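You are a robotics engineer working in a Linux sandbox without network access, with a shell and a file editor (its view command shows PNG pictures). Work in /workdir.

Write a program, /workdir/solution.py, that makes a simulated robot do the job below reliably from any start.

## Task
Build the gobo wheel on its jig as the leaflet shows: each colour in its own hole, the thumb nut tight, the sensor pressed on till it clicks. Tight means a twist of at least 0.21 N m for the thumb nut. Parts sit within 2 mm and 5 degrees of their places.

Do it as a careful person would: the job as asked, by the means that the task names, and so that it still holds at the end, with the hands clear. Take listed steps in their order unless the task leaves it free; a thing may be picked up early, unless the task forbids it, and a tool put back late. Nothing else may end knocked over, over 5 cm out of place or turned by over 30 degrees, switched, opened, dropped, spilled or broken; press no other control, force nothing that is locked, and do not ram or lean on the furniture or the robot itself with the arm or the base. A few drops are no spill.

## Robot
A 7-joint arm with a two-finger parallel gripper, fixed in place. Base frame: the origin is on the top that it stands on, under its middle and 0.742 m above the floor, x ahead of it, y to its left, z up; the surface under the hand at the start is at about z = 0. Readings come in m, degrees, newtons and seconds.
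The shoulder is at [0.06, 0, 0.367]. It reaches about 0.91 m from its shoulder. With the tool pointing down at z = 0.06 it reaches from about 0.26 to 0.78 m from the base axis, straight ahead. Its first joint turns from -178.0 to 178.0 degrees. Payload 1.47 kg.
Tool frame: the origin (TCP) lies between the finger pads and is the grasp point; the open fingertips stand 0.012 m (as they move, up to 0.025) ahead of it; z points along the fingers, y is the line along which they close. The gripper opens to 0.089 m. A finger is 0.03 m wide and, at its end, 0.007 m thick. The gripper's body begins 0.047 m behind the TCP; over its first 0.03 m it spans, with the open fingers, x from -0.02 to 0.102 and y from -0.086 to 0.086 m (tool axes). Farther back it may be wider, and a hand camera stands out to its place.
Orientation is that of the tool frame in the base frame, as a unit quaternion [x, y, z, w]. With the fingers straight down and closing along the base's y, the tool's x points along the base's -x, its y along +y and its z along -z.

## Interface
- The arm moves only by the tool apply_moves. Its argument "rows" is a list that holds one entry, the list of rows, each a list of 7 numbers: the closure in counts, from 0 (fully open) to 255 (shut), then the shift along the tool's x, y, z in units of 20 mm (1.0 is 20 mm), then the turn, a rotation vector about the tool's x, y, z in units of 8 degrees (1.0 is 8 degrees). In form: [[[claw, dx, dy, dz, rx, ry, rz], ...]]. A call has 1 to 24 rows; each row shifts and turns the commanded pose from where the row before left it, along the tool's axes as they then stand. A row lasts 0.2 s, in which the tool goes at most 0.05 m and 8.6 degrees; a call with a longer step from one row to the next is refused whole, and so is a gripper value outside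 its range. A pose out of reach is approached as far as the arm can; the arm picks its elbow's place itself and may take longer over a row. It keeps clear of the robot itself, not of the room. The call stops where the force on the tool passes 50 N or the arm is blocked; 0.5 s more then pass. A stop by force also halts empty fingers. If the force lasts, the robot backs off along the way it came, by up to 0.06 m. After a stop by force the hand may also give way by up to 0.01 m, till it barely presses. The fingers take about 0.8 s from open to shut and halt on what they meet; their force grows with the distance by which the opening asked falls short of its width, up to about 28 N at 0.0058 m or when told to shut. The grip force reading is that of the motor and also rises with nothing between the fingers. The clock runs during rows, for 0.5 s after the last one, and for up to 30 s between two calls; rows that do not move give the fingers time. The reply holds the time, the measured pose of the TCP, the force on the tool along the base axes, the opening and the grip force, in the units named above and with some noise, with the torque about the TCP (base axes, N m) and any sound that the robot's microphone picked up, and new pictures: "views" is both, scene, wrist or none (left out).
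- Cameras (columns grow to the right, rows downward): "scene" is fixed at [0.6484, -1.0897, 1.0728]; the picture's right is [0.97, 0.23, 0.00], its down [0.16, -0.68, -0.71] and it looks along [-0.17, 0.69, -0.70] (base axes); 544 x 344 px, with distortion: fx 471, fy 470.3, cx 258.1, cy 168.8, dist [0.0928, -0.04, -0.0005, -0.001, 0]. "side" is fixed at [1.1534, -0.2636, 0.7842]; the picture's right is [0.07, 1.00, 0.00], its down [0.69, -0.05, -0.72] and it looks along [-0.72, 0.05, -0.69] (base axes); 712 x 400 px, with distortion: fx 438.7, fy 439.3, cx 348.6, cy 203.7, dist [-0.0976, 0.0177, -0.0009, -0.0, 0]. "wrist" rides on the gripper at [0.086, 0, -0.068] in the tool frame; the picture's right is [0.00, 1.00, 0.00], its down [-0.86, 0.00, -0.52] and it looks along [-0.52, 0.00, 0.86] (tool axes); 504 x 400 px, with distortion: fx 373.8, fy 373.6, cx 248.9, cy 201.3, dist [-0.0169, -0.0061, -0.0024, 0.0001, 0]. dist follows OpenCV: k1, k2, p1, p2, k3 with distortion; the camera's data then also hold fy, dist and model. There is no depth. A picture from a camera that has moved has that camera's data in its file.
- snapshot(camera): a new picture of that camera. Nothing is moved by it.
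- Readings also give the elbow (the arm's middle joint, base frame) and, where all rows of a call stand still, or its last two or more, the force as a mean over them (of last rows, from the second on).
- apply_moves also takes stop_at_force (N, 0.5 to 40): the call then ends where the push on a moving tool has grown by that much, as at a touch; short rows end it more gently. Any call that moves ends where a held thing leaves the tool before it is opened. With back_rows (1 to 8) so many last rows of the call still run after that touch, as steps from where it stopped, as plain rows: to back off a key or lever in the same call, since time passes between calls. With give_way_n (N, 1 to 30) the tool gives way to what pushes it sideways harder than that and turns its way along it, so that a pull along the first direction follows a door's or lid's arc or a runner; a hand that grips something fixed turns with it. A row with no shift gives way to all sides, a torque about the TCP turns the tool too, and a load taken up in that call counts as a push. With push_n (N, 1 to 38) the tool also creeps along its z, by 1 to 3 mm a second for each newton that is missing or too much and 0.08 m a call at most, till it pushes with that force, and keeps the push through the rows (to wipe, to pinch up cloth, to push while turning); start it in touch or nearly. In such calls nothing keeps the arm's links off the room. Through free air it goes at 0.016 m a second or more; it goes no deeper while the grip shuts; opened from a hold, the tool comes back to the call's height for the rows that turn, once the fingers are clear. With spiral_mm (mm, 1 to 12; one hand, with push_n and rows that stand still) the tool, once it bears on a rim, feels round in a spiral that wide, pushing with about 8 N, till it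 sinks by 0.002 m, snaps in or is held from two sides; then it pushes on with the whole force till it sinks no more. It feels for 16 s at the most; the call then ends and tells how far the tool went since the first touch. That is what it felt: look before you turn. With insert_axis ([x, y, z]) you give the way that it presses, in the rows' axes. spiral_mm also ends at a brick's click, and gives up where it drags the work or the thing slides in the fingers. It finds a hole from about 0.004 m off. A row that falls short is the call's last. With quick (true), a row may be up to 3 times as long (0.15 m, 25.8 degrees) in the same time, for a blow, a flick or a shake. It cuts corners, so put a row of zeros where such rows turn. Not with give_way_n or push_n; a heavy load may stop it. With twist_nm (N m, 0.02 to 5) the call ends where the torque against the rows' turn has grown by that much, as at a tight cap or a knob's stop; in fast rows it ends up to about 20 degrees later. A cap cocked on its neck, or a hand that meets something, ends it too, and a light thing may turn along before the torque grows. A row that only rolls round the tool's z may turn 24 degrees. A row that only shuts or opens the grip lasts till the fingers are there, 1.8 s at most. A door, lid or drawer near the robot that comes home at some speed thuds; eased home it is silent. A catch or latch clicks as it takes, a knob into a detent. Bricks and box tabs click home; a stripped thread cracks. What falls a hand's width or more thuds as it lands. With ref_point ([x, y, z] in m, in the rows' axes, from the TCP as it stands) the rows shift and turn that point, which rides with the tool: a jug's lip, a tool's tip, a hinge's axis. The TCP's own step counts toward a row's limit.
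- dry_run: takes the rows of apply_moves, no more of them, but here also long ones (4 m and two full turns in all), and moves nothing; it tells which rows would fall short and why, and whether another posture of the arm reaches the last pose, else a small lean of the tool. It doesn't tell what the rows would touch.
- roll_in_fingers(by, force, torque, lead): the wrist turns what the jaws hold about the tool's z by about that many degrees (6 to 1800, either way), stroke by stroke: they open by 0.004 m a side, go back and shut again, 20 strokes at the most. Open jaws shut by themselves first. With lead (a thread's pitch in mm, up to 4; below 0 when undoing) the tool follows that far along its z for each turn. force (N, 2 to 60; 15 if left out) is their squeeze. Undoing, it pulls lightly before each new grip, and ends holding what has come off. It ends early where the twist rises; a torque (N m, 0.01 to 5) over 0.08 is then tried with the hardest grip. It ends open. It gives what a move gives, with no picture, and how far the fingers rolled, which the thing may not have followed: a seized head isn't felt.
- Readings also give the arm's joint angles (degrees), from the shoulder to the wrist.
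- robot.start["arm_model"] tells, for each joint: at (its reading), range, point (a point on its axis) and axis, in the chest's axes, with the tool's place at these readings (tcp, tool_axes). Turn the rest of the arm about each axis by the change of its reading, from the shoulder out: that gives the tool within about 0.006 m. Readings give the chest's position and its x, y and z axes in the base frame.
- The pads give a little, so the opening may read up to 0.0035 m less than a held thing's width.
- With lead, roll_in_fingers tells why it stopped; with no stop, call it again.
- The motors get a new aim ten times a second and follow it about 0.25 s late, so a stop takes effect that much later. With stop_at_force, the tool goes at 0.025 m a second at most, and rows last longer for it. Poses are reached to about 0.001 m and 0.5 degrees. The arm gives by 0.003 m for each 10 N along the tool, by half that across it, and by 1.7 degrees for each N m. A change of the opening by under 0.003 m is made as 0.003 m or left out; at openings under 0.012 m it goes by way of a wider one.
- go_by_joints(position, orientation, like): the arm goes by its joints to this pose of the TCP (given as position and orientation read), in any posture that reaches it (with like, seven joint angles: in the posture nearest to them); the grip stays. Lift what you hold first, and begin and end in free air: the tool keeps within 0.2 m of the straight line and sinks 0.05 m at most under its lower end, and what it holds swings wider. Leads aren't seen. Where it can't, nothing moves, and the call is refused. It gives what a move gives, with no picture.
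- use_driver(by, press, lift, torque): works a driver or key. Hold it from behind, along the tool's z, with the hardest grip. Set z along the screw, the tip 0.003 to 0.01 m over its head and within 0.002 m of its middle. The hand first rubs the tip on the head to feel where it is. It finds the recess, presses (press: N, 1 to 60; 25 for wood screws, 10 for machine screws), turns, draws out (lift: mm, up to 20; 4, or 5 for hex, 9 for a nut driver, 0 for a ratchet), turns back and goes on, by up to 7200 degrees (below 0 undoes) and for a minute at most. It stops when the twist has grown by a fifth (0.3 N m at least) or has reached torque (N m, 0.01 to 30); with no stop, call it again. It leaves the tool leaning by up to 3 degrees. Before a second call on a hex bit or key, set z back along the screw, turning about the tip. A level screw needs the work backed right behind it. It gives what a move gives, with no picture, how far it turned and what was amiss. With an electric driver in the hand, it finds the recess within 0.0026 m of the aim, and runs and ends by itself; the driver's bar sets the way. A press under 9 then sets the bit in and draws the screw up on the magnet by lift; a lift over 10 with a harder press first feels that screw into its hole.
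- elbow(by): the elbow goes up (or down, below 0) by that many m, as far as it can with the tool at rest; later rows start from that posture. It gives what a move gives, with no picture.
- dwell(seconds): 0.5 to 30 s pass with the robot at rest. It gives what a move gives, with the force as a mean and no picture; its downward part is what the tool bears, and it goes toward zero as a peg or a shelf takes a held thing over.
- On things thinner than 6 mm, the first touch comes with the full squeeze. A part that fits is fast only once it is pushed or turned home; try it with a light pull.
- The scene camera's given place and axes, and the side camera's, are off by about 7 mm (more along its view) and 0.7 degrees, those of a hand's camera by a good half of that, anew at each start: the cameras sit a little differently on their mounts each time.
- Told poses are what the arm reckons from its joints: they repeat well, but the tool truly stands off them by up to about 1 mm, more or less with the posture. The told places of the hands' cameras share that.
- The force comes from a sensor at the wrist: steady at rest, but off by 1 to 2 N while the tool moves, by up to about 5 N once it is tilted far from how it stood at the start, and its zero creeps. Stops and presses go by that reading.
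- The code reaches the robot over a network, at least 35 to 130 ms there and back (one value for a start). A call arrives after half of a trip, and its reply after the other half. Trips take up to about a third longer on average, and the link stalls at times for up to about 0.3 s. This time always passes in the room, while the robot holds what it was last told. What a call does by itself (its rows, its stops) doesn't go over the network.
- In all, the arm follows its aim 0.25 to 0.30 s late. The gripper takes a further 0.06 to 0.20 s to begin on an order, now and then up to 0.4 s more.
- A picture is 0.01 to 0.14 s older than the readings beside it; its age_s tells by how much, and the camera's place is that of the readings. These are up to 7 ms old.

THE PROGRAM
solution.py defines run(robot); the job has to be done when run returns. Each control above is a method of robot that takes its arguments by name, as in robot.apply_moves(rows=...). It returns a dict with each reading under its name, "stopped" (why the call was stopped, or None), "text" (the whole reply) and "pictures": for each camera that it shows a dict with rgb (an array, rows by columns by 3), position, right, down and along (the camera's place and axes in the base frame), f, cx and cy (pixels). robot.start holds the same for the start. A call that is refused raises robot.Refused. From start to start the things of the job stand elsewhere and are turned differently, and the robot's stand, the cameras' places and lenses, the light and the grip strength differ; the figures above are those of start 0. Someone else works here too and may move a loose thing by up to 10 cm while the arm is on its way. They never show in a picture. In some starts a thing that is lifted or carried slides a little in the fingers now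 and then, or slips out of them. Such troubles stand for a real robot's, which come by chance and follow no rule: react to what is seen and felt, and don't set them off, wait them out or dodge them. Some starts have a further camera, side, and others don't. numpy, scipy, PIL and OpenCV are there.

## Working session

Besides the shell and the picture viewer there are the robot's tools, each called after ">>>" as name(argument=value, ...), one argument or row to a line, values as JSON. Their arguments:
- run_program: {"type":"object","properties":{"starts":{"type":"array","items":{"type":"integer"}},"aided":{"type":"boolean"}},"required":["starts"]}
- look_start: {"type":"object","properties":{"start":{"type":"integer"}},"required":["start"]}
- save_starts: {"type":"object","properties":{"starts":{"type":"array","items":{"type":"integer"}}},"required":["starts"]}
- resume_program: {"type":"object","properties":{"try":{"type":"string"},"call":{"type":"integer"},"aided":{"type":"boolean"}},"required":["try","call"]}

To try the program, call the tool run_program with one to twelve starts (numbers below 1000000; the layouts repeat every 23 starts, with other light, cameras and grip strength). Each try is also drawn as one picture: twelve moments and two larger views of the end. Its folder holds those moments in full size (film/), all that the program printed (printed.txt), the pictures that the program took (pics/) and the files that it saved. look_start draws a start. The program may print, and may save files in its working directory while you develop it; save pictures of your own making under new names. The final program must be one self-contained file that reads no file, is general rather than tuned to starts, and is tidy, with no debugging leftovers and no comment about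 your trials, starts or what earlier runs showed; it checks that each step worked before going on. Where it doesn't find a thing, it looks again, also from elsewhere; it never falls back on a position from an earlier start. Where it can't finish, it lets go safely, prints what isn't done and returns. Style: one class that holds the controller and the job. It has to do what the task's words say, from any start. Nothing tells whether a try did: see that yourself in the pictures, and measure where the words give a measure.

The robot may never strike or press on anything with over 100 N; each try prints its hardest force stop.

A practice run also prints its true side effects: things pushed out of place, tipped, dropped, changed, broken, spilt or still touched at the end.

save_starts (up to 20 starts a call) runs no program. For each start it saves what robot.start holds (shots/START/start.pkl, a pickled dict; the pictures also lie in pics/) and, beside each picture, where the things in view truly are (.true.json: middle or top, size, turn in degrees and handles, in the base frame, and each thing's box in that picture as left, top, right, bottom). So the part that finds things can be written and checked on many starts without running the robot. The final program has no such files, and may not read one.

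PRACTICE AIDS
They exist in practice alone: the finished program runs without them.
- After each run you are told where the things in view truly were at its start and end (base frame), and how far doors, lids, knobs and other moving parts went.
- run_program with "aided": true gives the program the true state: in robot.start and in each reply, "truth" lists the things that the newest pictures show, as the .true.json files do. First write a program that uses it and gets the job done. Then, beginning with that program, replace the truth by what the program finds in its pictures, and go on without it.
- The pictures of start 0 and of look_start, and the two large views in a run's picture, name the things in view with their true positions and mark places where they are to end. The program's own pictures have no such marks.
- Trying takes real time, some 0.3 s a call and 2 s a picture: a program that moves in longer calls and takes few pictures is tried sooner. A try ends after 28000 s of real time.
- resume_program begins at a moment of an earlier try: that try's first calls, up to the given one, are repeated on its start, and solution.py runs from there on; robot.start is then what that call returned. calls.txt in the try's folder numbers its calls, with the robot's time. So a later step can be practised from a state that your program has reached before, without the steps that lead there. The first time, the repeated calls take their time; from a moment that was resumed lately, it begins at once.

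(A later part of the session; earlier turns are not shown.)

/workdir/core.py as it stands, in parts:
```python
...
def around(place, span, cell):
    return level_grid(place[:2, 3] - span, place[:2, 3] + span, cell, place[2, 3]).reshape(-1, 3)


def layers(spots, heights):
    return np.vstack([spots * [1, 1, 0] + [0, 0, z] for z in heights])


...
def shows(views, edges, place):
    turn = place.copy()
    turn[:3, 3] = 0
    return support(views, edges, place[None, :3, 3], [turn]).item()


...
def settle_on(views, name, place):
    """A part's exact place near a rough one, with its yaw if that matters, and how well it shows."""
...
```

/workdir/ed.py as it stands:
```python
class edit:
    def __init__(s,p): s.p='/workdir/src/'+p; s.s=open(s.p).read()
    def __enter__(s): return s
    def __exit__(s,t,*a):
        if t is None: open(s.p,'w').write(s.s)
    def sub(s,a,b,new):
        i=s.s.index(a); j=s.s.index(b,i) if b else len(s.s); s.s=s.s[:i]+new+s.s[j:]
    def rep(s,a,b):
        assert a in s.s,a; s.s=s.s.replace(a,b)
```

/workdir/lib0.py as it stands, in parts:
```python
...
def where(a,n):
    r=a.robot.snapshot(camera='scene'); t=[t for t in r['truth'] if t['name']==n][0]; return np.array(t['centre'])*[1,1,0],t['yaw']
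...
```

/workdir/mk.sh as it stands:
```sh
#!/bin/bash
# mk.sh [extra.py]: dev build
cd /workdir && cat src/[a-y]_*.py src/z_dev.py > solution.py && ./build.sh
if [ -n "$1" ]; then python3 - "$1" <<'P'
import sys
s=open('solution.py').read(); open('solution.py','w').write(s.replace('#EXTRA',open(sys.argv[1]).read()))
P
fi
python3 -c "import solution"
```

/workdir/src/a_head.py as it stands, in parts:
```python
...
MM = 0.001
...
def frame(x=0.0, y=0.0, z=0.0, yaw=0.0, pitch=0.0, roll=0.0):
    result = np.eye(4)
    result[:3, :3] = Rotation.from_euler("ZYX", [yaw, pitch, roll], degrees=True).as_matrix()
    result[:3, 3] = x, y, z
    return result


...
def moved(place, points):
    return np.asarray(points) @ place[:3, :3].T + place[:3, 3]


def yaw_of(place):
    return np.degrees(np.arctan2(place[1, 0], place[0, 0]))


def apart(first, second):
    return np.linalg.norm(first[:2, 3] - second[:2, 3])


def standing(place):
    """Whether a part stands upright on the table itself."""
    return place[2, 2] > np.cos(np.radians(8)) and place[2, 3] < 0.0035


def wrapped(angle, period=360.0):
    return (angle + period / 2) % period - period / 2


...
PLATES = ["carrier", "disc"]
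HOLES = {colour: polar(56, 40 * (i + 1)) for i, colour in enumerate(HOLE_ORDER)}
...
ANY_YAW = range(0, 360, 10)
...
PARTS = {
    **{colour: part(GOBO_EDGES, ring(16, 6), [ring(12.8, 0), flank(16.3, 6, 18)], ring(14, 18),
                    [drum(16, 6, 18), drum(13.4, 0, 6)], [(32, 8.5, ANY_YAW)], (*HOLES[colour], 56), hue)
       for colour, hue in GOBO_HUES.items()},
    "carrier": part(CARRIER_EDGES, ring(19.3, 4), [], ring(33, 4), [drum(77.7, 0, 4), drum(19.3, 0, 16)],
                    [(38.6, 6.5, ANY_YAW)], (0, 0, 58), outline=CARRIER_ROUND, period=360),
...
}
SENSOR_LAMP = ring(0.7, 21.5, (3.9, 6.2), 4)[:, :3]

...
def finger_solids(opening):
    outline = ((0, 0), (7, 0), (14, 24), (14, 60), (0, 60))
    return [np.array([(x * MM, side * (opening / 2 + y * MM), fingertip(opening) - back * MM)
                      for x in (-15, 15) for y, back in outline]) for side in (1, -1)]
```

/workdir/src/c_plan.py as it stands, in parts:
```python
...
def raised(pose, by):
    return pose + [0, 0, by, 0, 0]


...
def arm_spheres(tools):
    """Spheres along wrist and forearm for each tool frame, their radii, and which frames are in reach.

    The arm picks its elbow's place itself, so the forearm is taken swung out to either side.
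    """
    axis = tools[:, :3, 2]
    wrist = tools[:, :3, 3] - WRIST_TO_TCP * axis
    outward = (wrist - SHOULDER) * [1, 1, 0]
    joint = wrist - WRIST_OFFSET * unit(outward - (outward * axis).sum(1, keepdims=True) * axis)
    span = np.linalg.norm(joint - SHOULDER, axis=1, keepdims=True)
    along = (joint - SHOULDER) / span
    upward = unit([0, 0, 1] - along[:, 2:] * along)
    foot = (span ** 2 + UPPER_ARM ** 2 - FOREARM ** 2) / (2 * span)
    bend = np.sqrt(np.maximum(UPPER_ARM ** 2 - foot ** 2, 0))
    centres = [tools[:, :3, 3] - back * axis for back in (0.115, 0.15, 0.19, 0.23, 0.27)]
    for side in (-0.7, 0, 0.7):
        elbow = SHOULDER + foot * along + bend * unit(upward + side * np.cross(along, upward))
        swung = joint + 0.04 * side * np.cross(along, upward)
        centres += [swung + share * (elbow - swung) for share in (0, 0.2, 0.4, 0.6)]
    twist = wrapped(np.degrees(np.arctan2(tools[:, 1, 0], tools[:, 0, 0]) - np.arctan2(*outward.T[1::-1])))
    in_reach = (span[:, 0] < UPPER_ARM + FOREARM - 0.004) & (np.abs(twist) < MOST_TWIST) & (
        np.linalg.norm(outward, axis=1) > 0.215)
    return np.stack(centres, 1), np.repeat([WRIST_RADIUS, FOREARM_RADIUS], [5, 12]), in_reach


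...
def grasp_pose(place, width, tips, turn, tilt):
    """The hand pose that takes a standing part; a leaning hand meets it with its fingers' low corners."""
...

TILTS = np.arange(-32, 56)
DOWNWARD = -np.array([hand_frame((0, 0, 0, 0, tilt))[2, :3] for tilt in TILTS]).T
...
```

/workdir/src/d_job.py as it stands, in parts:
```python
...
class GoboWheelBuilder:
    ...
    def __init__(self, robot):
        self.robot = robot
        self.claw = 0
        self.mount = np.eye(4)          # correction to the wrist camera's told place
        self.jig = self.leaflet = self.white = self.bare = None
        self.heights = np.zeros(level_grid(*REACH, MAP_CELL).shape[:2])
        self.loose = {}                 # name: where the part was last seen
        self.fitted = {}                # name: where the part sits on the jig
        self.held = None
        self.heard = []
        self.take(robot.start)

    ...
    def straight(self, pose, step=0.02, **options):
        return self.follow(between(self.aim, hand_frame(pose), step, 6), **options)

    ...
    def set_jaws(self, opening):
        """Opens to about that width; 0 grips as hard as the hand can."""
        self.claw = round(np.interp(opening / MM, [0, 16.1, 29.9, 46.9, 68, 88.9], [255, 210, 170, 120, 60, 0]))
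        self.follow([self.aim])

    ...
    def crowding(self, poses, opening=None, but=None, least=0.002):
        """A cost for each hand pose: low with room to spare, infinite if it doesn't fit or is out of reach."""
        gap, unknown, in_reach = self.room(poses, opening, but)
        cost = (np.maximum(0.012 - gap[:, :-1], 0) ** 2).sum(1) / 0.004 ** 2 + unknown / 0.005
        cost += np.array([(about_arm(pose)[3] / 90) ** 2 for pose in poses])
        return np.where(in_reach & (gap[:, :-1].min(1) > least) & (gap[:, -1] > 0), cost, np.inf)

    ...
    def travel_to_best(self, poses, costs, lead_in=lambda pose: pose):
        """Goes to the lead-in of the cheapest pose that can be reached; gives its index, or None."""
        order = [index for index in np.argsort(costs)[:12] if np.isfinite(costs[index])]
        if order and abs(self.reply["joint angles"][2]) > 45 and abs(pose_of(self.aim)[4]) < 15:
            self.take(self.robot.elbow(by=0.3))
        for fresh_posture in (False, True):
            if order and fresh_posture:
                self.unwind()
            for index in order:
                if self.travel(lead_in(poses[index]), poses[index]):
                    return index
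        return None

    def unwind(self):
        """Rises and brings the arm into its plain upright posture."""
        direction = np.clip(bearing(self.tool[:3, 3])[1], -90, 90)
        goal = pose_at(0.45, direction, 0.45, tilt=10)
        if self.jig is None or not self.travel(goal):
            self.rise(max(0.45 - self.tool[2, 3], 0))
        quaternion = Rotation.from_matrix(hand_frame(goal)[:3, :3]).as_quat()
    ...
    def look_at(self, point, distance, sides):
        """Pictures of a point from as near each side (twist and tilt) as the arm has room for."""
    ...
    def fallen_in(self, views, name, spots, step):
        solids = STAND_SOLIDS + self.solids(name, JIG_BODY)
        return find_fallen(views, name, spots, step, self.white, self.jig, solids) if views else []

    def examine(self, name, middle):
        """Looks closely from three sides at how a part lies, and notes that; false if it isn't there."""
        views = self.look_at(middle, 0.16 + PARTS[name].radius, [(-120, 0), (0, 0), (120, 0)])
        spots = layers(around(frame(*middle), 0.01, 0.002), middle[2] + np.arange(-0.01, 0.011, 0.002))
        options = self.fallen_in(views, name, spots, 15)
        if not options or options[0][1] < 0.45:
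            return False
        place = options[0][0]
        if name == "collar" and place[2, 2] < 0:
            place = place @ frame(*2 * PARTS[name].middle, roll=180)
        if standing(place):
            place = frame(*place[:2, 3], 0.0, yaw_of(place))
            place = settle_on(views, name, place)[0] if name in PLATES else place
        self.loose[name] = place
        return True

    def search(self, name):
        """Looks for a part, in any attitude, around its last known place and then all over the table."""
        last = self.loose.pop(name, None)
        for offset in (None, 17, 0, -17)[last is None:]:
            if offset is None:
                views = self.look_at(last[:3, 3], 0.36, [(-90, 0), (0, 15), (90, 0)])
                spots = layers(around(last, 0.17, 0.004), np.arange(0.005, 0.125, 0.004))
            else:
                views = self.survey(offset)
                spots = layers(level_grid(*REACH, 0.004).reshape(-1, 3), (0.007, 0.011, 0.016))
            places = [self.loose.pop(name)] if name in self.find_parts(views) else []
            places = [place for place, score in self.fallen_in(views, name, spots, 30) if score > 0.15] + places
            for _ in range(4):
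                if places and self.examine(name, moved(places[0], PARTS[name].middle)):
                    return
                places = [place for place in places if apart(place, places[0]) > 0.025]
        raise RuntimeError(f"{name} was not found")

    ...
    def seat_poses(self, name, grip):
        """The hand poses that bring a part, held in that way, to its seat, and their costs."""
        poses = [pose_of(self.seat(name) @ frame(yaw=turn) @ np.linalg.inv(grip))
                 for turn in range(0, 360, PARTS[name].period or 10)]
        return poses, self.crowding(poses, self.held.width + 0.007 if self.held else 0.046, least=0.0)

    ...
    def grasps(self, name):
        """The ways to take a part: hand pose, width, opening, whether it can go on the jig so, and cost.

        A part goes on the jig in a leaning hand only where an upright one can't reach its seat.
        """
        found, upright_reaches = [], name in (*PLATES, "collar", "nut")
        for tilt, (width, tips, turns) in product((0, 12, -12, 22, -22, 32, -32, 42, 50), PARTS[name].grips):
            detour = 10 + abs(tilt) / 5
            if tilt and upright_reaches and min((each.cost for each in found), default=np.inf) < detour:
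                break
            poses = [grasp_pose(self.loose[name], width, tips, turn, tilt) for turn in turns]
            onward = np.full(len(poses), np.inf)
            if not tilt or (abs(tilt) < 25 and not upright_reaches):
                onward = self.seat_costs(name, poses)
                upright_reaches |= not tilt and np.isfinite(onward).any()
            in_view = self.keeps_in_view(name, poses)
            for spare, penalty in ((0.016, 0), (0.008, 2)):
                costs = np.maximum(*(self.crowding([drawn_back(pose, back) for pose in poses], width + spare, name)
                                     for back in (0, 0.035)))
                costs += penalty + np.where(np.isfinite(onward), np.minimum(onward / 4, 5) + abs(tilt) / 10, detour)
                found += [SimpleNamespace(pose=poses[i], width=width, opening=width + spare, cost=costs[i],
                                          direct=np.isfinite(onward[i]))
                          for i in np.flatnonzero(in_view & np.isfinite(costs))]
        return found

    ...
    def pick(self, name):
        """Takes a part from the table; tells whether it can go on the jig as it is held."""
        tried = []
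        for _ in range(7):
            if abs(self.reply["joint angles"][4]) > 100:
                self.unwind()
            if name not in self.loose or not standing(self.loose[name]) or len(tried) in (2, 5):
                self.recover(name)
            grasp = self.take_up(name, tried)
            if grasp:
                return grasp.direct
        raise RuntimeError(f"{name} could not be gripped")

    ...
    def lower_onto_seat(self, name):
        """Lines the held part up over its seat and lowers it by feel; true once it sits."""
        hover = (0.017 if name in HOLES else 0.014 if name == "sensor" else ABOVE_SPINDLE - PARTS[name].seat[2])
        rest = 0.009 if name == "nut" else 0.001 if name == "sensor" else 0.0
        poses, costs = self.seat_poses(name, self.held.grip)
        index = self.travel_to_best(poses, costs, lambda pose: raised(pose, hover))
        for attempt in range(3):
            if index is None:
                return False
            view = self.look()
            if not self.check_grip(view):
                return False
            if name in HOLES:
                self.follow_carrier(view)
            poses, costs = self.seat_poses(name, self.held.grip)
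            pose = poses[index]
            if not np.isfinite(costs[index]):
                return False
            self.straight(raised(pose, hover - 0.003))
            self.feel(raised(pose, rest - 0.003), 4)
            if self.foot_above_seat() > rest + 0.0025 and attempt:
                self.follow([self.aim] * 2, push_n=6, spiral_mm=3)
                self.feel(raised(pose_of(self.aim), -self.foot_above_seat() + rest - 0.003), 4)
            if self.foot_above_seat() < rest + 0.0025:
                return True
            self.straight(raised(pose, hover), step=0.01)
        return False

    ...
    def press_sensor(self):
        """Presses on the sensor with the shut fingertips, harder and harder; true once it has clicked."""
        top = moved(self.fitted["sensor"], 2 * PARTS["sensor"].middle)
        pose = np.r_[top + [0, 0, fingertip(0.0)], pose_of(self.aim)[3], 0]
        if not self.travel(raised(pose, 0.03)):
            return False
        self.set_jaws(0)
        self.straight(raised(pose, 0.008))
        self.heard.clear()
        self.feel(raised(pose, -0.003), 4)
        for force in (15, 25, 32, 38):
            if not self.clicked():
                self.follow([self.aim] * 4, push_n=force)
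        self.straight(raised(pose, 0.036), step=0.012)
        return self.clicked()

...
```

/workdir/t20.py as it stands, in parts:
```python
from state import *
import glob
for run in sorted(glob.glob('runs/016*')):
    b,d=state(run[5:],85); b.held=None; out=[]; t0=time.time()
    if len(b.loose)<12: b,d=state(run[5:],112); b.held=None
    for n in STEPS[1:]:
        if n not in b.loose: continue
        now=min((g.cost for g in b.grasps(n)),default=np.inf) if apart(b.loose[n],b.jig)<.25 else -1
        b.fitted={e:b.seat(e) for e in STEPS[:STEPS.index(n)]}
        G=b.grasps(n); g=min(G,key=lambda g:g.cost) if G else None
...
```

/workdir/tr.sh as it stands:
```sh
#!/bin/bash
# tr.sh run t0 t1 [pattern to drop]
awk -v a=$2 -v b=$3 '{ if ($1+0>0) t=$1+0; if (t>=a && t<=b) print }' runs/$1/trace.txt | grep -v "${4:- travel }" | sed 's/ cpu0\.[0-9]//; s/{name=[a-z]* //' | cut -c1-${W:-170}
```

```bash
cd /workdir; python3 - <<'E'
from ed import *
with edit('a_head.py') as e:
    e.rep('''SENSOR_LAMP =''','''RIM_GRIP = (32 * MM, 14 * MM, ANY_YAW)
SENSOR_LAMP =''')
with edit('c_plan.py') as e:
    e.rep('np.linalg.norm(outward, axis=1) > 0.215)','np.linalg.norm(outward, axis=1) > 0.2)')
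    e.rep('''TILTS = np.arange''','''def resting_height(name, grip):
    """How far above its seat a held part comes to bear.

    The nut rests on its thread and the sensor on its catch; fingers that hold a gobo by the rim
    stay above the gobos beside it.
    """
    tips = moved(np.linalg.inv(grip), finger_solids(RIM_GRIP[0])[0])[:, 2].min()
    if name in HOLES and tips > 0.012:
        return 0.019 - tips
    return {"nut": 0.009, "sensor": 0.001}.get(name, 0.0)


TILTS = np.arange''')
with edit('d_job.py') as e:
    e.rep('''        self.held = None
        self.heard = []''','''        self.refused = []               # hand poses that have turned out to be out of reach
        self.held = None
        self.heard = []''')
    e.rep('''        return np.where(in_reach & (gap''','''        for refused in self.refused:
            in_reach &= (np.abs(wrapped(poses - refused)) > [0.004, 0.004, 0.004, 15, 5]).any(1)
        return np.where(in_reach & (gap''')
    e.rep('''                    return index
        return None

    def unwind''','''                    return index
        if not self.wrist_turned_over():
            self.refused += [poses[index] for index in order]
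        return None

    def wrist_turned_over(self):
        return abs(self.reply["joint angles"][4]) > 100

    def unwind''')
    e.rep('''            if abs(self.reply["joint angles"][4]) > 100:
                self.unwind()''','''            if self.wrist_turned_over():
                self.unwind()''')
    e.rep('''        return poses, self.crowding(poses, self.held.width + 0.007 if self.held else 0.046, least=0.0)''',
'''        opening = (self.held.width if self.held else PARTS[name].grips[0][0] + 0.002) + 0.007
        return poses, self.crowding(raised(np.array(poses), resting_height(name, grip)), opening, least=0.0)''')
    e.sub('''        A part goes on the jig in a leaning hand''','''            poses = [grasp_pose(self.loose''','''        Only where no plain grasp reaches its seat does a part go on the jig by its rim or in a leaning hand.
        """
        kinds = [*product([0], PARTS[name].grips + [RIM_GRIP] * (name in HOLES)),
                 *product((12, -12, 22, -22, 32, -32, 42, 50), PARTS[name].grips)]
        found, upright_reaches = [], False
        for tilt, (width, tips, turns) in kinds:
            detour = 10 + abs(tilt) / 5
            cheapest = min((each.cost for each in found), default=np.inf)
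            if upright_reaches and (tips == RIM_GRIP[1] or (tilt and cheapest < detour)):
                continue
''')
    e.rep('''        rest = 0.009 if name == "nut" else 0.001 if name == "sensor" else 0.0
''','')
    e.rep('''            pose = poses[index]
            if not np.isfinite(costs[index]):
                return False
''','''            pose, rest = poses[index], resting_height(name, self.held.grip)
            if not np.isfinite(costs[index]):
                index = self.travel_to_best(poses, costs, lambda pose: raised(pose, hover))
                continue
''')
    e.rep('''        for attempt in range(3):
            if index is None:''','''        for attempt in range(4):
            if index is None:''')
    e.sub('''        top = moved(self.fitted["sensor"]''','''        self.straight(raised(pose, 0.008))''','''        top = self.fitted["sensor"] @ frame(*2 * PARTS["sensor"].middle)
        poses = np.array([grasp_pose(top, 0.0, 0.0, *each) for each in product(range(0, 360, 90), (0, -12, -22))])
        costs = self.crowding(poses, 0.0, "sensor") - poses[:, 4] + np.abs(wrapped(poses[:, 3] - yaw_of(self.aim))) / 45
        self.set_jaws(0)
        index = self.travel_to_best(poses, costs, lambda pose: raised(pose, 0.03))
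        if index is None:
            return False
        pose = poses[index]
''')
    e.sub('''    def examine(self''','''    def search(''','''    def examine(self, name, middle):
        """Looks closely from three sides at how a part lies: its place, and how well it shows."""
        views = self.look_at(middle, 0.16 + PARTS[name].radius, [(-120, 0), (0, 0), (120, 0)])
        spots = layers(around(frame(*middle), 0.01, 0.002), middle[2] + np.arange(-0.01, 0.011, 0.002))
        place, score = (self.fallen_in(views, name, spots, 15) or [(frame(*middle), 0.0)])[0]
        if name == "collar" and place[2, 2] < 0:
            place = place @ frame(*2 * PARTS[name].middle, roll=180)
        if score and standing(place):
            place = frame(*place[:2, 3], 0.0, yaw_of(place))
            place = settle_on(views, name, place)[0] if name in PLATES else place
        return place, score

''')
    e.sub('''            for _ in range(4):
                if places and self.examine''','''        raise RuntimeError(f"{name} was not found")''','''            best = 0.45
            for _ in range(4):
                if places and best < 0.6:
                    place, score = self.examine(name, moved(places[0], PARTS[name].middle))
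                    if score > best:
                        self.loose[name], best = place, score
                    places = [each for each in places if apart(each, places[0]) > 0.025]
            if name in self.loose:
                return
''')
E
./mk.sh; timeout 560 python3 t20.py
```

```text
016_start100  3s
016_start101 white d0.38 now-1 c16 t-32 ; blue d0.11 now3 c8 t0 D; disc d0.25 now-1 c12 t12  4s
016_start102 pink d0.44 now-1 c18 t42 ; blue d0.39 now-1 c14 t22  4s
016_start103 disc d0.27 now-1 c12 t12  3s
016_start104 white d0.31 now-1 c12 t12 ; pink d0.40 now-1 c12 t12 ; blue d0.38 now-1 c12 t12 ; purple d0.36 now-1 c14 t22  4s
016_start105 blue d0.09 now6 c12 t0 D; purple d0.33 now-1 c16 t-32  4s
016_start106 orange d0.09 now24 NONE; blue d0.17 now12 c12 t-12 ; yellow d0.41 now-1 c4 t-12 D 7s
016_start107 green d0.14 now6 c8 t0 D; white d0.38 now-1 c12 t-12 ; blue d0.11 now6 c10 t0 D 3s
016_start108 white d0.15 now13 c13 t-12  3s
016_start109 white d0.44 now-1 c14 t-12  3s
016_start110  2s
016_start111 green d0.35 now-1 c12 t-12 ; pink d0.11 now6 c8 t0 D; purple d0.44 now-1 c14 t-22 ; disc d0.26 now-1 c16 t32  4s
```

>>> run_program(
  starts=[123,129,112,113,114,115,116,117,118,119,120,121],
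)

```text
start 123: the program ran to its end; ended at 655 s after 360 calls; force stops 0; side effects: none; picture: runs/019_start123/film.png
truly, at the start (base frame, m): gobo carrier middle [0.018, 0.332, 0.008], turned 60.0 degrees; red gobo middle [0.536, 0.43, 0.009], turned -129.0 degrees; white gobo middle [0.473, 0.294, 0.009], turned 72.0 degrees; green gobo middle [0.497, 0.137, 0.009], turned 3.0 degrees; orange gobo middle [0.421, 0.198, 0.009], turned -33.0 degrees; purple gobo middle [0.543, 0.308, 0.009], turned -117.0 degrees; yellow gobo middle [0.613, -0.014, 0.009], turned 122.0 degrees; blue gobo middle [0.561, 0.195, 0.009], turned 117.0 degrees; pink gobo middle [0.369, 0.139, 0.009], turned 174.0 degrees; retaining disc middle [0.257, 0.32, 0.007], turned -4.0 degrees; nylon collar middle [0.488, 0.242, 0.005], turned 96.0 degrees; thumb nut middle [0.391, 0.051, 0.007], turned 135.0 degrees; index sensor middle [0.624, 0.123, 0.011], turned 164.0 degrees
truly, at the end (base frame, m): gobo carrier middle [0.223, 0.201, 0.066], turned -5.0 degrees; red gobo middle [0.269, 0.233, 0.065], turned 170.0 degrees; white gobo middle [0.237, 0.255, 0.065], turned 50.0 degrees; green gobo middle [0.199, 0.251, 0.065], turned 22.0 degrees; orange gobo middle [0.172, 0.225, 0.065], turned -66.0 degrees; purple gobo middle [0.169, 0.186, 0.065], turned -139.0 degrees; yellow gobo middle [0.191, 0.155, 0.065], turned 100.0 degrees; blue gobo middle [0.228, 0.145, 0.065], turned 115.0 degrees; pink gobo middle [0.262, 0.161, 0.065], turned 122.0 degrees; retaining disc middle [0.224, 0.201, 0.081], turned 54.0 degrees; nylon collar middle [0.224, 0.2, 0.092], turned 109.0 degrees; thumb nut middle [0.224, 0.201, 0.104], turned 162.0 degrees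; index sensor middle [0.311, 0.192, 0.073], turned -6.0 degrees; leaflet middle [0.379, 0.596, 0.133], turned -5.0 degrees
The gobo wheel is built.

start 129: the program ran to its end; ended at 727 s after 413 calls; force stops 0; side effects: none; picture: runs/019_start129/film.png
truly, at the start (base frame, m): gobo carrier middle [0.251, 0.082, 0.008], turned -28.0 degrees; red gobo middle [0.177, -0.593, 0.009], turned 121.0 degrees; white gobo middle [0.067, -0.304, 0.009], turned -60.0 degrees; green gobo middle [0.303, -0.366, 0.009], turned -128.0 degrees; orange gobo middle [0.173, -0.137, 0.01], turned -76.0 degrees; purple gobo middle [0.418, -0.377, 0.009], turned 16.0 degrees; yellow gobo middle [0.323, -0.547, 0.009], turned -71.0 degrees; blue gobo middle [0.1, -0.189, 0.009], turned 159.0 degrees; pink gobo middle [0.197, -0.297, 0.009], turned 137.0 degrees; retaining disc middle [0.437, 0.079, 0.007], turned -159.0 degrees; nylon collar middle [0.438, -0.259, 0.005], turned 38.0 degrees; thumb nut middle [0.408, -0.134, 0.007], turned -164.0 degrees; index sensor middle [0.424, -0.473, 0.011], turned -148.0 degrees; leaflet middle [0.624, -0.039, 0.133], turned -83.0 degrees
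truly, at the end (base frame, m): gobo carrier middle [0.265, -0.147, 0.066], turned -86.0 degrees; red gobo middle [0.304, -0.188, 0.065], turned -100.0 degrees; white gobo middle [0.321, -0.153, 0.065], turned -32.0 degrees; green gobo middle [0.311, -0.116, 0.065], turned -111.0 degrees; orange gobo middle [0.281, -0.093, 0.065], turned 13.0 degrees; purple gobo middle [0.243, -0.096, 0.065], turned 83.0 degrees; yellow gobo middle [0.216, -0.122, 0.065], turned -123.0 degrees; blue gobo middle [0.211, -0.16, 0.065], turned 172.0 degrees; pink gobo middle [0.233, -0.192, 0.065], turned 104.0 degrees; retaining disc middle [0.265, -0.146, 0.081], turned 154.0 degrees; nylon collar middle [0.265, -0.147, 0.092], turned 31.0 degrees; thumb nut middle [0.265, -0.147, 0.104], turned 142.0 degrees; index sensor middle [0.27, -0.234, 0.073], turned -86.0 degrees; leaflet middle [0.624, -0.039, 0.133], turned -83.0 degrees
Stopped: the sensor did not click. Not done: sensor.

start 112: the program ran to its end; ended at 789 s after 452 calls; force stops 0; side effects: none; picture: runs/019_start112/film.png
truly, at the start (base frame, m): gobo carrier middle [0.723, 0.21, 0.008], turned -104.0 degrees; red gobo middle [0.509, -0.088, 0.009], turned 62.0 degrees; white gobo middle [0.525, -0.152, 0.009], turned 84.0 degrees; green gobo middle [0.428, 0.161, 0.009], turned -143.0 degrees; orange gobo middle [0.496, 0.238, 0.009], turned 98.0 degrees; purple gobo middle [0.255, -0.154, 0.009], turned -79.0 degrees; yellow gobo middle [0.324, -0.19, 0.009], turned 82.0 degrees; blue gobo middle [0.343, 0.062, 0.009], turned 82.0 degrees; pink gobo middle [0.411, -0.095, 0.009], turned -144.0 degrees; retaining disc middle [0.805, -0.079, 0.007], turned 46.0 degrees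; nylon collar middle [0.714, -0.108, 0.005], turned -94.0 degrees; thumb nut middle [0.199, 0.051, 0.007], turned 22.0 degrees; index sensor middle [0.289, 0.144, 0.011], turned -86.0 degrees
truly, at the end (base frame, m): gobo carrier middle [0.558, 0.051, 0.066], turned -170.0 degrees; red gobo middle [0.522, 0.008, 0.065], turned 20.0 degrees; white gobo middle [0.558, -0.005, 0.065], turned 111.0 degrees; green gobo middle [0.594, 0.008, 0.065], turned -114.0 degrees; orange gobo middle [0.614, 0.041, 0.065], turned 75.0 degrees; purple gobo middle [0.607, 0.079, 0.065], turned -96.0 degrees; yellow gobo middle [0.578, 0.103, 0.065], turned 112.0 degrees; blue gobo middle [0.54, 0.104, 0.065], turned 101.0 degrees; pink gobo middle [0.51, 0.079, 0.065], turned -146.0 degrees; retaining disc middle [0.558, 0.051, 0.081], turned 7.0 degrees; nylon collar middle [0.558, 0.051, 0.092], turned -89.0 degrees; thumb nut middle [0.558, 0.051, 0.104], turned -5.0 degrees; index sensor middle [0.47, 0.041, 0.074], turned -174.0 degrees; leaflet middle [0.588, -0.327, 0.133], turned -175.0 degrees
Stopped: the sensor did not click. Not done: sensor.

start 113: the program ran to its end; ended at 734 s after 395 calls; force stops 0; side effects: none; picture: runs/019_start113/film.png
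truly, at the start (base frame, m): gobo carrier middle [0.037, 0.326, 0.008], turned 153.0 degrees; red gobo middle [0.612, 0.242, 0.009], turned -90.0 degrees; white gobo middle [0.563, 0.043, 0.009], turned -72.0 degrees; green gobo middle [0.631, 0.496, 0.009], turned -33.0 degrees; orange gobo middle [0.517, 0.261, 0.009], turned 27.0 degrees; purple gobo middle [0.743, 0.264, 0.009], turned 26.0 degrees; yellow gobo middle [0.68, 0.336, 0.009], turned -175.0 degrees; blue gobo middle [0.428, 0.416, 0.009], turned -141.0 degrees; pink gobo middle [0.346, 0.377, 0.009], turned 123.0 degrees; retaining disc middle [0.223, 0.473, 0.007], turned 95.0 degrees; nylon collar middle [0.332, 0.468, 0.005], turned -162.0 degrees; thumb nut middle [0.551, 0.197, 0.007], turned -95.0 degrees; index sensor middle [0.595, 0.293, 0.011], turned 96.0 degrees; leaflet middle [0.38, 0.674, 0.133], turned 0.0 degrees
truly, at the end (base frame, m): gobo carrier middle [0.369, 0.275, 0.066], turned 2.0 degrees; red gobo middle [0.411, 0.311, 0.065], turned 156.0 degrees; white gobo middle [0.377, 0.33, 0.065], turned -46.0 degrees; green gobo middle [0.34, 0.322, 0.065], turned -26.0 degrees; orange gobo middle [0.316, 0.292, 0.065], turned 22.0 degrees; purple gobo middle [0.318, 0.254, 0.065], turned 119.0 degrees; yellow gobo middle [0.343, 0.226, 0.065], turned 136.0 degrees; blue gobo middle [0.38, 0.22, 0.065], turned -167.0 degrees; pink gobo middle [0.413, 0.24, 0.065], turned -12.0 degrees; retaining disc middle [0.369, 0.274, 0.081], turned 61.0 degrees; nylon collar middle [0.369, 0.275, 0.092], turned 169.0 degrees; thumb nut middle [0.369, 0.274, 0.104], turned -85.0 degrees; index sensor middle [0.457, 0.276, 0.073], turned 1.0 degrees
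The gobo wheel is built.

start 114: the program ran to its end; ended at 1006 s after 559 calls; force stops 0; side effects: none; picture: runs/019_start114/film.png
truly, at the start (base frame, m): gobo carrier middle [0.777, -0.254, 0.008], turned -170.0 degrees; red gobo middle [0.551, -0.049, 0.009], turned -164.0 degrees; white gobo middle [0.356, 0.177, 0.009], turned 92.0 degrees; green gobo middle [0.216, -0.196, 0.009], turned -79.0 degrees; orange gobo middle [0.157, 0.087, 0.009], turned 123.0 degrees; purple gobo middle [0.181, -0.107, 0.009], turned -40.0 degrees; yellow gobo middle [0.462, -0.319, 0.009], turned -120.0 degrees; blue gobo middle [0.303, -0.166, 0.009], turned 174.0 degrees; pink gobo middle [0.263, 0.011, 0.009], turned -1.0 degrees; retaining disc middle [0.679, -0.452, 0.007], turned -61.0 degrees; nylon collar middle [0.498, -0.37, 0.005], turned 138.0 degrees; thumb nut middle [0.642, -0.068, 0.007], turned 111.0 degrees; index sensor middle [0.44, 0.061, 0.011], turned 0.0 degrees
truly, at the end (base frame, m): gobo carrier middle [0.553, -0.224, 0.066], turned 140.0 degrees; red gobo middle [0.496, -0.224, 0.065], turned 133.0 degrees; white gobo middle [0.51, -0.261, 0.065], turned 18.0 degrees; green gobo middle [0.543, -0.279, 0.065], turned -31.0 degrees; orange gobo middle [0.581, -0.273, 0.065], turned 84.0 degrees; purple gobo middle [0.605, -0.243, 0.065], turned -50.0 degrees; yellow gobo middle [0.605, -0.205, 0.065], turned 169.0 degrees; blue gobo middle [0.58, -0.176, 0.065], turned -177.0 degrees; pink gobo middle [0.542, -0.17, 0.065], turned -73.0 degrees; retaining disc middle [0.553, -0.225, 0.081], turned -39.0 degrees; nylon collar middle [0.552, -0.224, 0.092], turned 148.0 degrees; thumb nut middle [0.552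, -0.224, 0.104], turned 79.0 degrees; index sensor middle [0.484, -0.169, 0.073], turned 142.0 degrees; leaflet middle [0.292, -0.49, 0.133], turned 145.0 degrees
LOST purple 394.0 [0.5037, -0.1615, 0.1588]
The gobo wheel is built.

start 115: the program ran to its end; ended at 714 s after 415 calls; force stops 0; side effects: none; picture: runs/019_start115/film.png
truly, at the start (base frame, m): gobo carrier middle [0.268, 0.029, 0.008], turned -31.0 degrees; red gobo middle [0.485, -0.337, 0.009], turned -42.0 degrees; white gobo middle [0.421, -0.245, 0.009], turned 4.0 degrees; green gobo middle [0.706, -0.456, 0.009], turned 45.0 degrees; orange gobo middle [0.456, 0.021, 0.009], turned 86.0 degrees; purple gobo middle [0.513, -0.185, 0.009], turned 138.0 degrees; yellow gobo middle [0.528, -0.386, 0.009], turned 161.0 degrees; blue gobo middle [0.603, -0.249, 0.009], turned 101.0 degrees; pink gobo middle [0.581, -0.054, 0.009], turned 133.0 degrees; retaining disc middle [0.334, 0.28, 0.007], turned -65.0 degrees; nylon collar middle [0.462, 0.169, 0.005], turned 64.0 degrees; thumb nut middle [0.652, -0.044, 0.007], turned 11.0 degrees; index sensor middle [0.606, -0.127, 0.011], turned 77.0 degrees; leaflet middle [0.716, 0.114, 0.133], turned -49.0 degrees
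truly, at the end (base frame, m): gobo carrier middle [0.405, -0.096, 0.066], turned -49.0 degrees; red gobo middle [0.461, -0.105, 0.065], turned -87.0 degrees; white gobo middle [0.453, -0.067, 0.065], turned 67.0 degrees; green gobo middle [0.423, -0.043, 0.065], turned 79.0 degrees; orange gobo middle [0.385, -0.043, 0.065], turned -1.0 degrees; purple gobo middle [0.357, -0.068, 0.065], turned -121.0 degrees; yellow gobo middle [0.35, -0.106, 0.065], turned 136.0 degrees; blue gobo middle [0.37, -0.139, 0.065], turned 86.0 degrees; pink gobo middle [0.406, -0.152, 0.065], turned 59.0 degrees; retaining disc middle [0.404, -0.096, 0.081], turned -110.0 degrees; nylon collar middle [0.405, -0.096, 0.092], turned 53.0 degrees; thumb nut middle [0.405, -0.096, 0.104], turned -1.0 degrees; index sensor middle [0.461, -0.163, 0.073], turned -50.0 degrees; leaflet middle [0.716, 0.114, 0.133], turned -49.0 degrees
The gobo wheel is built.

start 116: the program ran to its end; ended at 1371 s after 738 calls; force stops 5, the hardest at 112 N; side effects: none; picture: runs/019_start116/film.png
truly, at the start (base frame, m): gobo carrier middle [0.2, 0.657, 0.008], turned -19.0 degrees; red gobo middle [0.059, 0.393, 0.009], turned -3.0 degrees; white gobo middle [0.321, 0.147, 0.009], turned -84.0 degrees; green gobo middle [0.367, 0.077, 0.009], turned 89.0 degrees; orange gobo middle [0.427, 0.429, 0.009], turned -63.0 degrees; purple gobo middle [0.463, 0.112, 0.009], turned -49.0 degrees; yellow gobo middle [0.208, 0.251, 0.009], turned -155.0 degrees; blue gobo middle [0.168, 0.468, 0.009], turned 0.0 degrees; pink gobo middle [0.408, 0.507, 0.009], turned -161.0 degrees; retaining disc middle [0.475, 0.241, 0.007], turned -175.0 degrees; nylon collar middle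 [0.317, 0.282, 0.005], turned -35.0 degrees; thumb nut middle [0.373, 0.261, 0.007], turned -90.0 degrees; index sensor middle [0.265, -0.106, 0.011], turned 151.0 degrees
truly, at the end (base frame, m): gobo carrier middle [0.287, 0.419, 0.066], turned -92.0 degrees; red gobo middle [0.321, 0.374, 0.065], turned -47.0 degrees; white gobo middle [0.341, 0.407, 0.065], turned -28.0 degrees; green gobo middle [0.336, 0.445, 0.065], turned -154.0 degrees; orange gobo middle [0.308, 0.471, 0.065], turned -27.0 degrees; purple gobo middle [0.27, 0.472, 0.065], turned -52.0 degrees; yellow gobo middle [0.239, 0.449, 0.065], turned -148.0 degrees; blue gobo middle [0.231, 0.411, 0.065], turned -25.0 degrees; pink gobo middle [0.249, 0.378, 0.065], turned -136.0 degrees; retaining disc middle [0.286, 0.419, 0.081], turned -92.0 degrees; nylon collar middle [0.287, 0.419, 0.092], turned -68.0 degrees; thumb nut middle [0.286, 0.419, 0.108], turned -107.0 degrees; index sensor middle [0.265, -0.106, 0.011], turned 151.0 degrees
LOST nut 623.8 [0.1964, 0.3697, 0.1297]
LOST nut 727.9 [0.2024, 0.3792, 0.1327]
LOST nut 833.0 [0.2202, 0.3848, 0.1236]
LOST nut 933.7 [0.2696, 0.4157, 0.1388]
LOST nut 1044.0 [0.2688, 0.4121, 0.1384]
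LOST nut 1153.7 [0.1889, 0.3725, 0.1215]
LOST nut 1260.9 [0.2133, 0.3807, 0.1231]
LOST nut 1368.0 [0.2266, 0.3898, 0.1247]
Stopped: nut could not be stood up. Not done: nut, sensor.

start 117: the program ran to its end; ended at 682 s after 392 calls; force stops 0; side effects: none; picture: runs/019_start117/film.png
truly, at the start (base frame, m): gobo carrier middle [0.248, 0.094, 0.008], turned -14.0 degrees; red gobo middle [0.628, -0.236, 0.009], turned -180.0 degrees; white gobo middle [0.8, -0.259, 0.009], turned 1.0 degrees; green gobo middle [0.643, -0.174, 0.009], turned -33.0 degrees; orange gobo middle [0.655, -0.375, 0.009], turned 156.0 degrees; purple gobo middle [0.78, -0.347, 0.009], turned -14.0 degrees; yellow gobo middle [0.594, -0.12, 0.009], turned 163.0 degrees; blue gobo middle [0.576, -0.052, 0.009], turned 26.0 degrees; pink gobo middle [0.424, 0.068, 0.009], turned 14.0 degrees; retaining disc middle [0.469, 0.163, 0.007], turned -47.0 degrees; nylon collar middle [0.358, 0.272, 0.005], turned 13.0 degrees; thumb nut middle [0.455, -0.227, 0.007], turned -100.0 degrees; index sensor middle [0.517, 0.059, 0.011], turned -60.0 degrees
truly, at the end (base frame, m): gobo carrier middle [0.43, -0.06, 0.066], turned -40.0 degrees; red gobo middle [0.486, -0.061, 0.065], turned 144.0 degrees; white gobo middle [0.473, -0.024, 0.065], turned 12.0 degrees; green gobo middle [0.44, -0.006, 0.065], turned -11.0 degrees; orange gobo middle [0.403, -0.012, 0.065], turned 143.0 degrees; purple gobo middle [0.378, -0.041, 0.065], turned 73.0 degrees; yellow gobo middle [0.378, -0.079, 0.065], turned 114.0 degrees; blue gobo middle [0.402, -0.108, 0.065], turned -43.0 degrees; pink gobo middle [0.439, -0.116, 0.065], turned -128.0 degrees; retaining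 disc middle [0.429, -0.06, 0.081], turned -101.0 degrees; thumb nut middle [0.43, -0.06, 0.104], turned -50.0 degrees; index sensor middle [0.496, -0.118, 0.073], turned -41.0 degrees; leaflet middle [0.609, 0.302, 0.133], turned -40.0 degrees
The gobo wheel is built.

start 118: the program ran to its end; ended at 688 s after 370 calls; force stops 0; side effects: none; picture: runs/019_start118/film.png
truly, at the start (base frame, m): gobo carrier middle [0.503, 0.261, 0.008], turned -68.0 degrees; red gobo middle [0.372, -0.171, 0.009], turned -123.0 degrees; white gobo middle [0.345, 0.144, 0.009], turned -115.0 degrees; green gobo middle [0.174, -0.276, 0.009], turned 12.0 degrees; orange gobo middle [0.47, -0.04, 0.009], turned 37.0 degrees; purple gobo middle [0.265, 0.032, 0.009], turned -163.0 degrees; yellow gobo middle [0.008, -0.209, 0.009], turned -171.0 degrees; blue gobo middle [0.201, -0.001, 0.009], turned 68.0 degrees; pink gobo middle [0.574, -0.04, 0.009], turned 38.0 degrees; retaining disc middle [0.631, 0.029, 0.007], turned -112.0 degrees; nylon collar middle [0.76, 0.06, 0.005], turned 12.0 degrees; thumb nut middle [0.271, -0.126, 0.007], turned 170.0 degrees; index sensor middle [0.153, -0.343, 0.011], turned -121.0 degrees; leaflet middle [0.634, -0.263, 0.133], turned -131.0 degrees; lamp box middle [0.338, -0.651, 0.065], turned -141.0 degrees
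truly, at the end (base frame, m): gobo carrier middle [0.397, 0.043, 0.066], turned -131.0 degrees; red gobo middle [0.396, -0.013, 0.065], turned -76.0 degrees; white gobo middle [0.432, 0.0, 0.065], turned 162.0 degrees; green gobo middle [0.452, 0.033, 0.065], turned 171.0 degrees; orange gobo middle [0.446, 0.071, 0.065], turned 116.0 degrees; purple gobo middle [0.417, 0.095, 0.065], turned 165.0 degrees; yellow gobo middle [0.379, 0.096, 0.065], turned -43.0 degrees; blue gobo middle [0.349, 0.072, 0.065], turned -173.0 degrees; pink gobo middle [0.342, 0.034, 0.065], turned 43.0 degrees; retaining disc middle [0.398, 0.044, 0.081], turned -131.0 degrees; nylon collar middle [0.397, 0.044, 0.092], turned 21.0 degrees; thumb nut middle [0.397, 0.044, 0.104], turned -162.0 degrees; index sensor middle [0.339, -0.022, 0.073], turned -131.0 degrees; leaflet middle [0.634, -0.263, 0.133], turned -131.0 degrees
The gobo wheel is built.

start 119: the program ran to its end; ended at 818 s after 429 calls; force stops 0; side effects: none; picture: runs/019_start119/film.png
truly, at the start (base frame, m): gobo carrier middle [0.21, 0.251, 0.008], turned -23.0 degrees; red gobo middle [0.613, -0.07, 0.009], turned -148.0 degrees; white gobo middle [0.721, -0.375, 0.009], turned -87.0 degrees; green gobo middle [0.484, -0.18, 0.009], turned -13.0 degrees; orange gobo middle [0.375, -0.345, 0.009], turned 160.0 degrees; purple gobo middle [0.556, -0.273, 0.009], turned -137.0 degrees; yellow gobo middle [0.606, -0.232, 0.009], turned -117.0 degrees; blue gobo middle [0.551, -0.091, 0.009], turned 82.0 degrees; pink gobo middle [0.562, 0.028, 0.009], turned 44.0 degrees; retaining disc middle [0.455, 0.109, 0.007], turned -81.0 degrees; nylon collar middle [0.337, 0.142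, 0.005], turned 144.0 degrees; thumb nut middle [0.687, -0.016, 0.007], turned 46.0 degrees; index sensor middle [0.664, -0.188, 0.011], turned 42.0 degrees; leaflet middle [0.609, 0.293, 0.133], turned -44.0 degrees
truly, at the end (base frame, m): gobo carrier middle [0.372, -0.018, 0.066], turned -43.0 degrees; red gobo middle [0.429, -0.021, 0.065], turned 162.0 degrees; white gobo middle [0.417, 0.016, 0.065], turned -95.0 degrees; green gobo middle [0.385, 0.037, 0.065], turned 4.0 degrees; orange gobo middle [0.346, 0.031, 0.065], turned 166.0 degrees; purple gobo middle [0.32, 0.003, 0.065], turned -39.0 degrees; yellow gobo middle [0.32, -0.035, 0.065], turned -159.0 degrees; blue gobo middle [0.342, -0.066, 0.065], turned 70.0 degrees; pink gobo middle [0.379, -0.074, 0.065], turned -37.0 degrees; retaining disc middle [0.372, -0.018, 0.081], turned -104.0 degrees; nylon collar middle [0.372, -0.018, 0.092], turned 26.0 degrees; thumb nut middle [0.372, -0.018, 0.104], turned 34.0 degrees; index sensor middle [0.436, -0.078, 0.073], turned -43.0 degrees; leaflet middle [0.609, 0.293, 0.133], turned -44.0 degrees
LOST disc 393.5 [0.454, 0.1087, 0.0605]
LOST collar 505.6 [0.3587, 0.0858, 0.1253]
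The gobo wheel is built.

start 120: the program ran to its end; ended at 863 s after 478 calls; force stops 0; side effects: none; picture: runs/019_start120/film.png
truly, at the start (base frame, m): gobo carrier middle [0.581, -0.465, 0.008], turned 166.0 degrees; red gobo middle [0.186, -0.383, 0.009], turned 72.0 degrees; white gobo middle [0.189, -0.04, 0.009], turned 5.0 degrees; green gobo middle [0.372, 0.031, 0.009], turned 25.0 degrees; orange gobo middle [0.232, -0.263, 0.009], turned 96.0 degrees; purple gobo middle [0.241, -0.14, 0.009], turned 136.0 degrees; yellow gobo middle [0.268, 0.088, 0.009], turned 34.0 degrees; blue gobo middle [0.511, -0.13, 0.009], turned -75.0 degrees; pink gobo middle [0.553, -0.224, 0.009], turned 123.0 degrees; retaining disc middle [0.458, -0.652, 0.007], turned 34.0 degrees; nylon collar middle [0.278, -0.328, 0.005], turned -14.0 degrees; thumb nut middle [0.092, -0.216, 0.007], turned -94.0 degrees; index sensor middle [0.333, -0.41, 0.011], turned 118.0 degrees
truly, at the end (base frame, m): gobo carrier middle [0.443, -0.281, 0.066], turned 132.0 degrees; red gobo middle [0.388, -0.274, 0.065], turned 23.0 degrees; white gobo middle [0.396, -0.311, 0.065], turned -31.0 degrees; green gobo middle [0.426, -0.334, 0.065], turned 3.0 degrees; orange gobo middle [0.464, -0.334, 0.065], turned 106.0 degrees; purple gobo middle [0.492, -0.308, 0.065], turned -120.0 degrees; yellow gobo middle [0.498, -0.27, 0.065], turned -42.0 degrees; blue gobo middle [0.477, -0.238, 0.065], turned -85.0 degrees; pink gobo middle [0.441, -0.226, 0.065], turned 33.0 degrees; retaining disc middle [0.443, -0.281, 0.081], turned 71.0 degrees; nylon collar middle [0.442, -0.282, 0.092], turned 7.0 degrees; thumb nut middle [0.443, -0.281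, 0.104], turned -61.0 degrees; index sensor middle [0.385, -0.215, 0.073], turned 131.0 degrees; leaflet middle [0.094, -0.497, 0.133], turned 134.0 degrees
LOST blue 378.7 [0.5107, -0.1299, 0.0635]
The gobo wheel is built.

start 121: the program ran to its end; ended at 713 s after 396 calls; force stops 0; side effects: none; picture: runs/019_start121/film.png
truly, at the start (base frame, m): gobo carrier middle [0.158, 0.252, 0.008], turned -8.0 degrees; red gobo middle [0.367, -0.267, 0.009], turned -76.0 degrees; white gobo middle [0.454, -0.112, 0.009], turned -29.0 degrees; green gobo middle [0.614, -0.306, 0.009], turned -172.0 degrees; orange gobo middle [0.297, -0.113, 0.009], turned 139.0 degrees; purple gobo middle [0.337, -0.392, 0.009], turned -158.0 degrees; yellow gobo middle [0.507, -0.185, 0.009], turned 66.0 degrees; blue gobo middle [0.593, 0.109, 0.009], turned 155.0 degrees; pink gobo middle [0.526, -0.048, 0.009], turned 142.0 degrees; retaining disc middle [0.441, 0.23, 0.007], turned -17.0 degrees; nylon collar middle [0.498, 0.01, 0.005], turned -97.0 degrees; thumb nut middle [0.676, -0.1, 0.007], turned -100.0 degrees; index sensor middle [0.346, 0.158, 0.011], turned 36.0 degrees; leaflet middle [0.669, 0.249, 0.133], turned -51.0 degrees
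truly, at the end (base frame, m): gobo carrier middle [0.326, 0.036, 0.066], turned -50.0 degrees; red gobo middle [0.381, 0.026, 0.065], turned -102.0 degrees; white gobo middle [0.375, 0.064, 0.065], turned -55.0 degrees; green gobo middle [0.345, 0.089, 0.065], turned -150.0 degrees; orange gobo middle [0.307, 0.089, 0.065], turned 80.0 degrees; purple gobo middle [0.278, 0.064, 0.065], turned -46.0 degrees; yellow gobo middle [0.271, 0.026, 0.065], turned 18.0 degrees; blue gobo middle [0.29, -0.007, 0.065], turned 147.0 degrees; pink gobo middle [0.326, -0.02, 0.065], turned 65.0 degrees; retaining disc middle [0.326, 0.035, 0.081], turned -51.0 degrees; nylon collar middle [0.326, 0.035, 0.092], turned -86.0 degrees; thumb nut middle [0.326, 0.036, 0.104], turned -107.0 degrees; index sensor middle [0.382, -0.032, 0.073], turned -51.0 degrees; leaflet middle [0.669, 0.249, 0.133], turned -51.0 degrees
The gobo wheel is built.
```

```bash
cd /workdir; grep -n "note_grip nut" runs/019_start116/trace.txt | head -1 | cut -c1-30; ./tr.sh 019_start116 470 625 | cut -c1-190 | head -40; grep STOPPED runs/019_start116/trace.txt | cut -c1-170
```

```text
274: 405.7 note_grip nut 0.029
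 508.0 tighten_nut -> False 
 516.4 unwind -> None 
 529.5 find_parts [view view view] -> set() 
   fallen nut 3 30 <286.1 417.4 101.9 y1.8 t6.2> 0.59 <237.6 448.9 83.0 y-120.0 t150.7> 0.51 <245.3 448.5 83.9 y0.2 t152.9> 0.49 cpu10
   fallen nut 3 15 <286.6 418.2 102.2 y30.3 t2.1> 0.54 <287.3 418.5 114.1 y179.7 t158.3> 0.40 <294.9 416.9 97.8 y150.2 t26.4> 0.39 cpu6
 557.5 examine nut [0.2865 0.4179 0.1084] -> [<286.6 418.2 102.2 y30.3 t2.1> 0.5370]  cpu5.9
   fallen nut 3 15 <242.4 446.5 72.5 y105.9 t43.3> 0.43 <242.2 454.7 83.5 y60.1 t145.8> 0.43 <234.6 447.9 83.8 y-150.0 t151.6> 0.42 cpu5
 580.5 examine nut [0.2389 0.4518 0.0773] -> [<242.4 446.5 72.5 y105.9 t43.3> 0.4286]  cpu5.0
   fallen nut 3 15 <258.8 466.5 65.3 y42.8 t118.1> 0.31 <253.7 474.1 66.3 y160.5 t87.2> 0.20 <259.1 470.5 66.6 y-8.4 t126.1> 0.16 cpu4
 603.1 examine nut [0.2548 0.4716 0.0632] -> [<258.8 466.5 65.3 y42.8 t118.1> 0.3125]  cpu4.8
 603.1 search nut -> None  cpu28.0
 619.1 feel (287.1 419.6 128.2 y72.0 t-4.0 tw10) -> False (287.5 419.3 127.8 y71.9 t-4.3 tw10) F[0.7, 0.1, -0.2] o38.1
 621.5 feel (287.1 419.6 147.0 y72.0 t-4.0 tw10) 15 -> True (286.8 419.4 127.8 y71.9 t-4.1 tw10) F[-0.8, 1.0, 0.0] o30.0 foot5.2
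 621.5 take_fallen nut [(287.1 419.6 128.2 y72.0 t-4.0 tw10)] -> True  cpu3.2
   WAY 4 0.130
   STOPPED stopped in row 4: the held thing left the tool; the commanded pose is now the measured one 623.8
LOST nut 623.8 [0.1964, 0.3697, 0.1297]
   STOPPED the arm has no room for the strokes 506.0
   STOPPED stopped in row 4: the held thing left the tool; the commanded pose is now the measured one 623.8
   STOPPED stopped in row 4: the force on the tool passed its limit at 56 N (the readings are from after the stop); the commanded pose is now the measured one 725.9
   STOPPED stopped in row 4: the held thing left the tool; the commanded pose is now the measured one 727.9
   STOPPED stopped in row 5: the held thing left the tool; the commanded pose is now the measured one 833.0
   STOPPED stopped in row 4: the force on the tool passed its limit at 99 N (the readings are from after the stop); the commanded pose is now the measured one 933.7
   STOPPED stopped in row 4: the force on the tool passed its limit at 93 N (the readings are from after the stop); the commanded pose is now the measured one 1042.4
   STOPPED stopped in row 4: the force on the tool passed its limit at 112 N (the readings are from after the stop); the commanded pose is now the measured one 1044.0
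   STOPPED stopped in row 4: the force on the tool passed its limit at 53 N (the readings are from after the stop); the commanded pose is now the measured one 1152.0
   STOPPED stopped in row 4: the held thing left the tool; the commanded pose is now the measured one 1153.7
   STOPPED stopped in row 5: the held thing left the tool; the commanded pose is now the measured one 1260.9
   STOPPED stopped in row 6: the held thing left the tool; the commanded pose is now the measured one 1368.0
```

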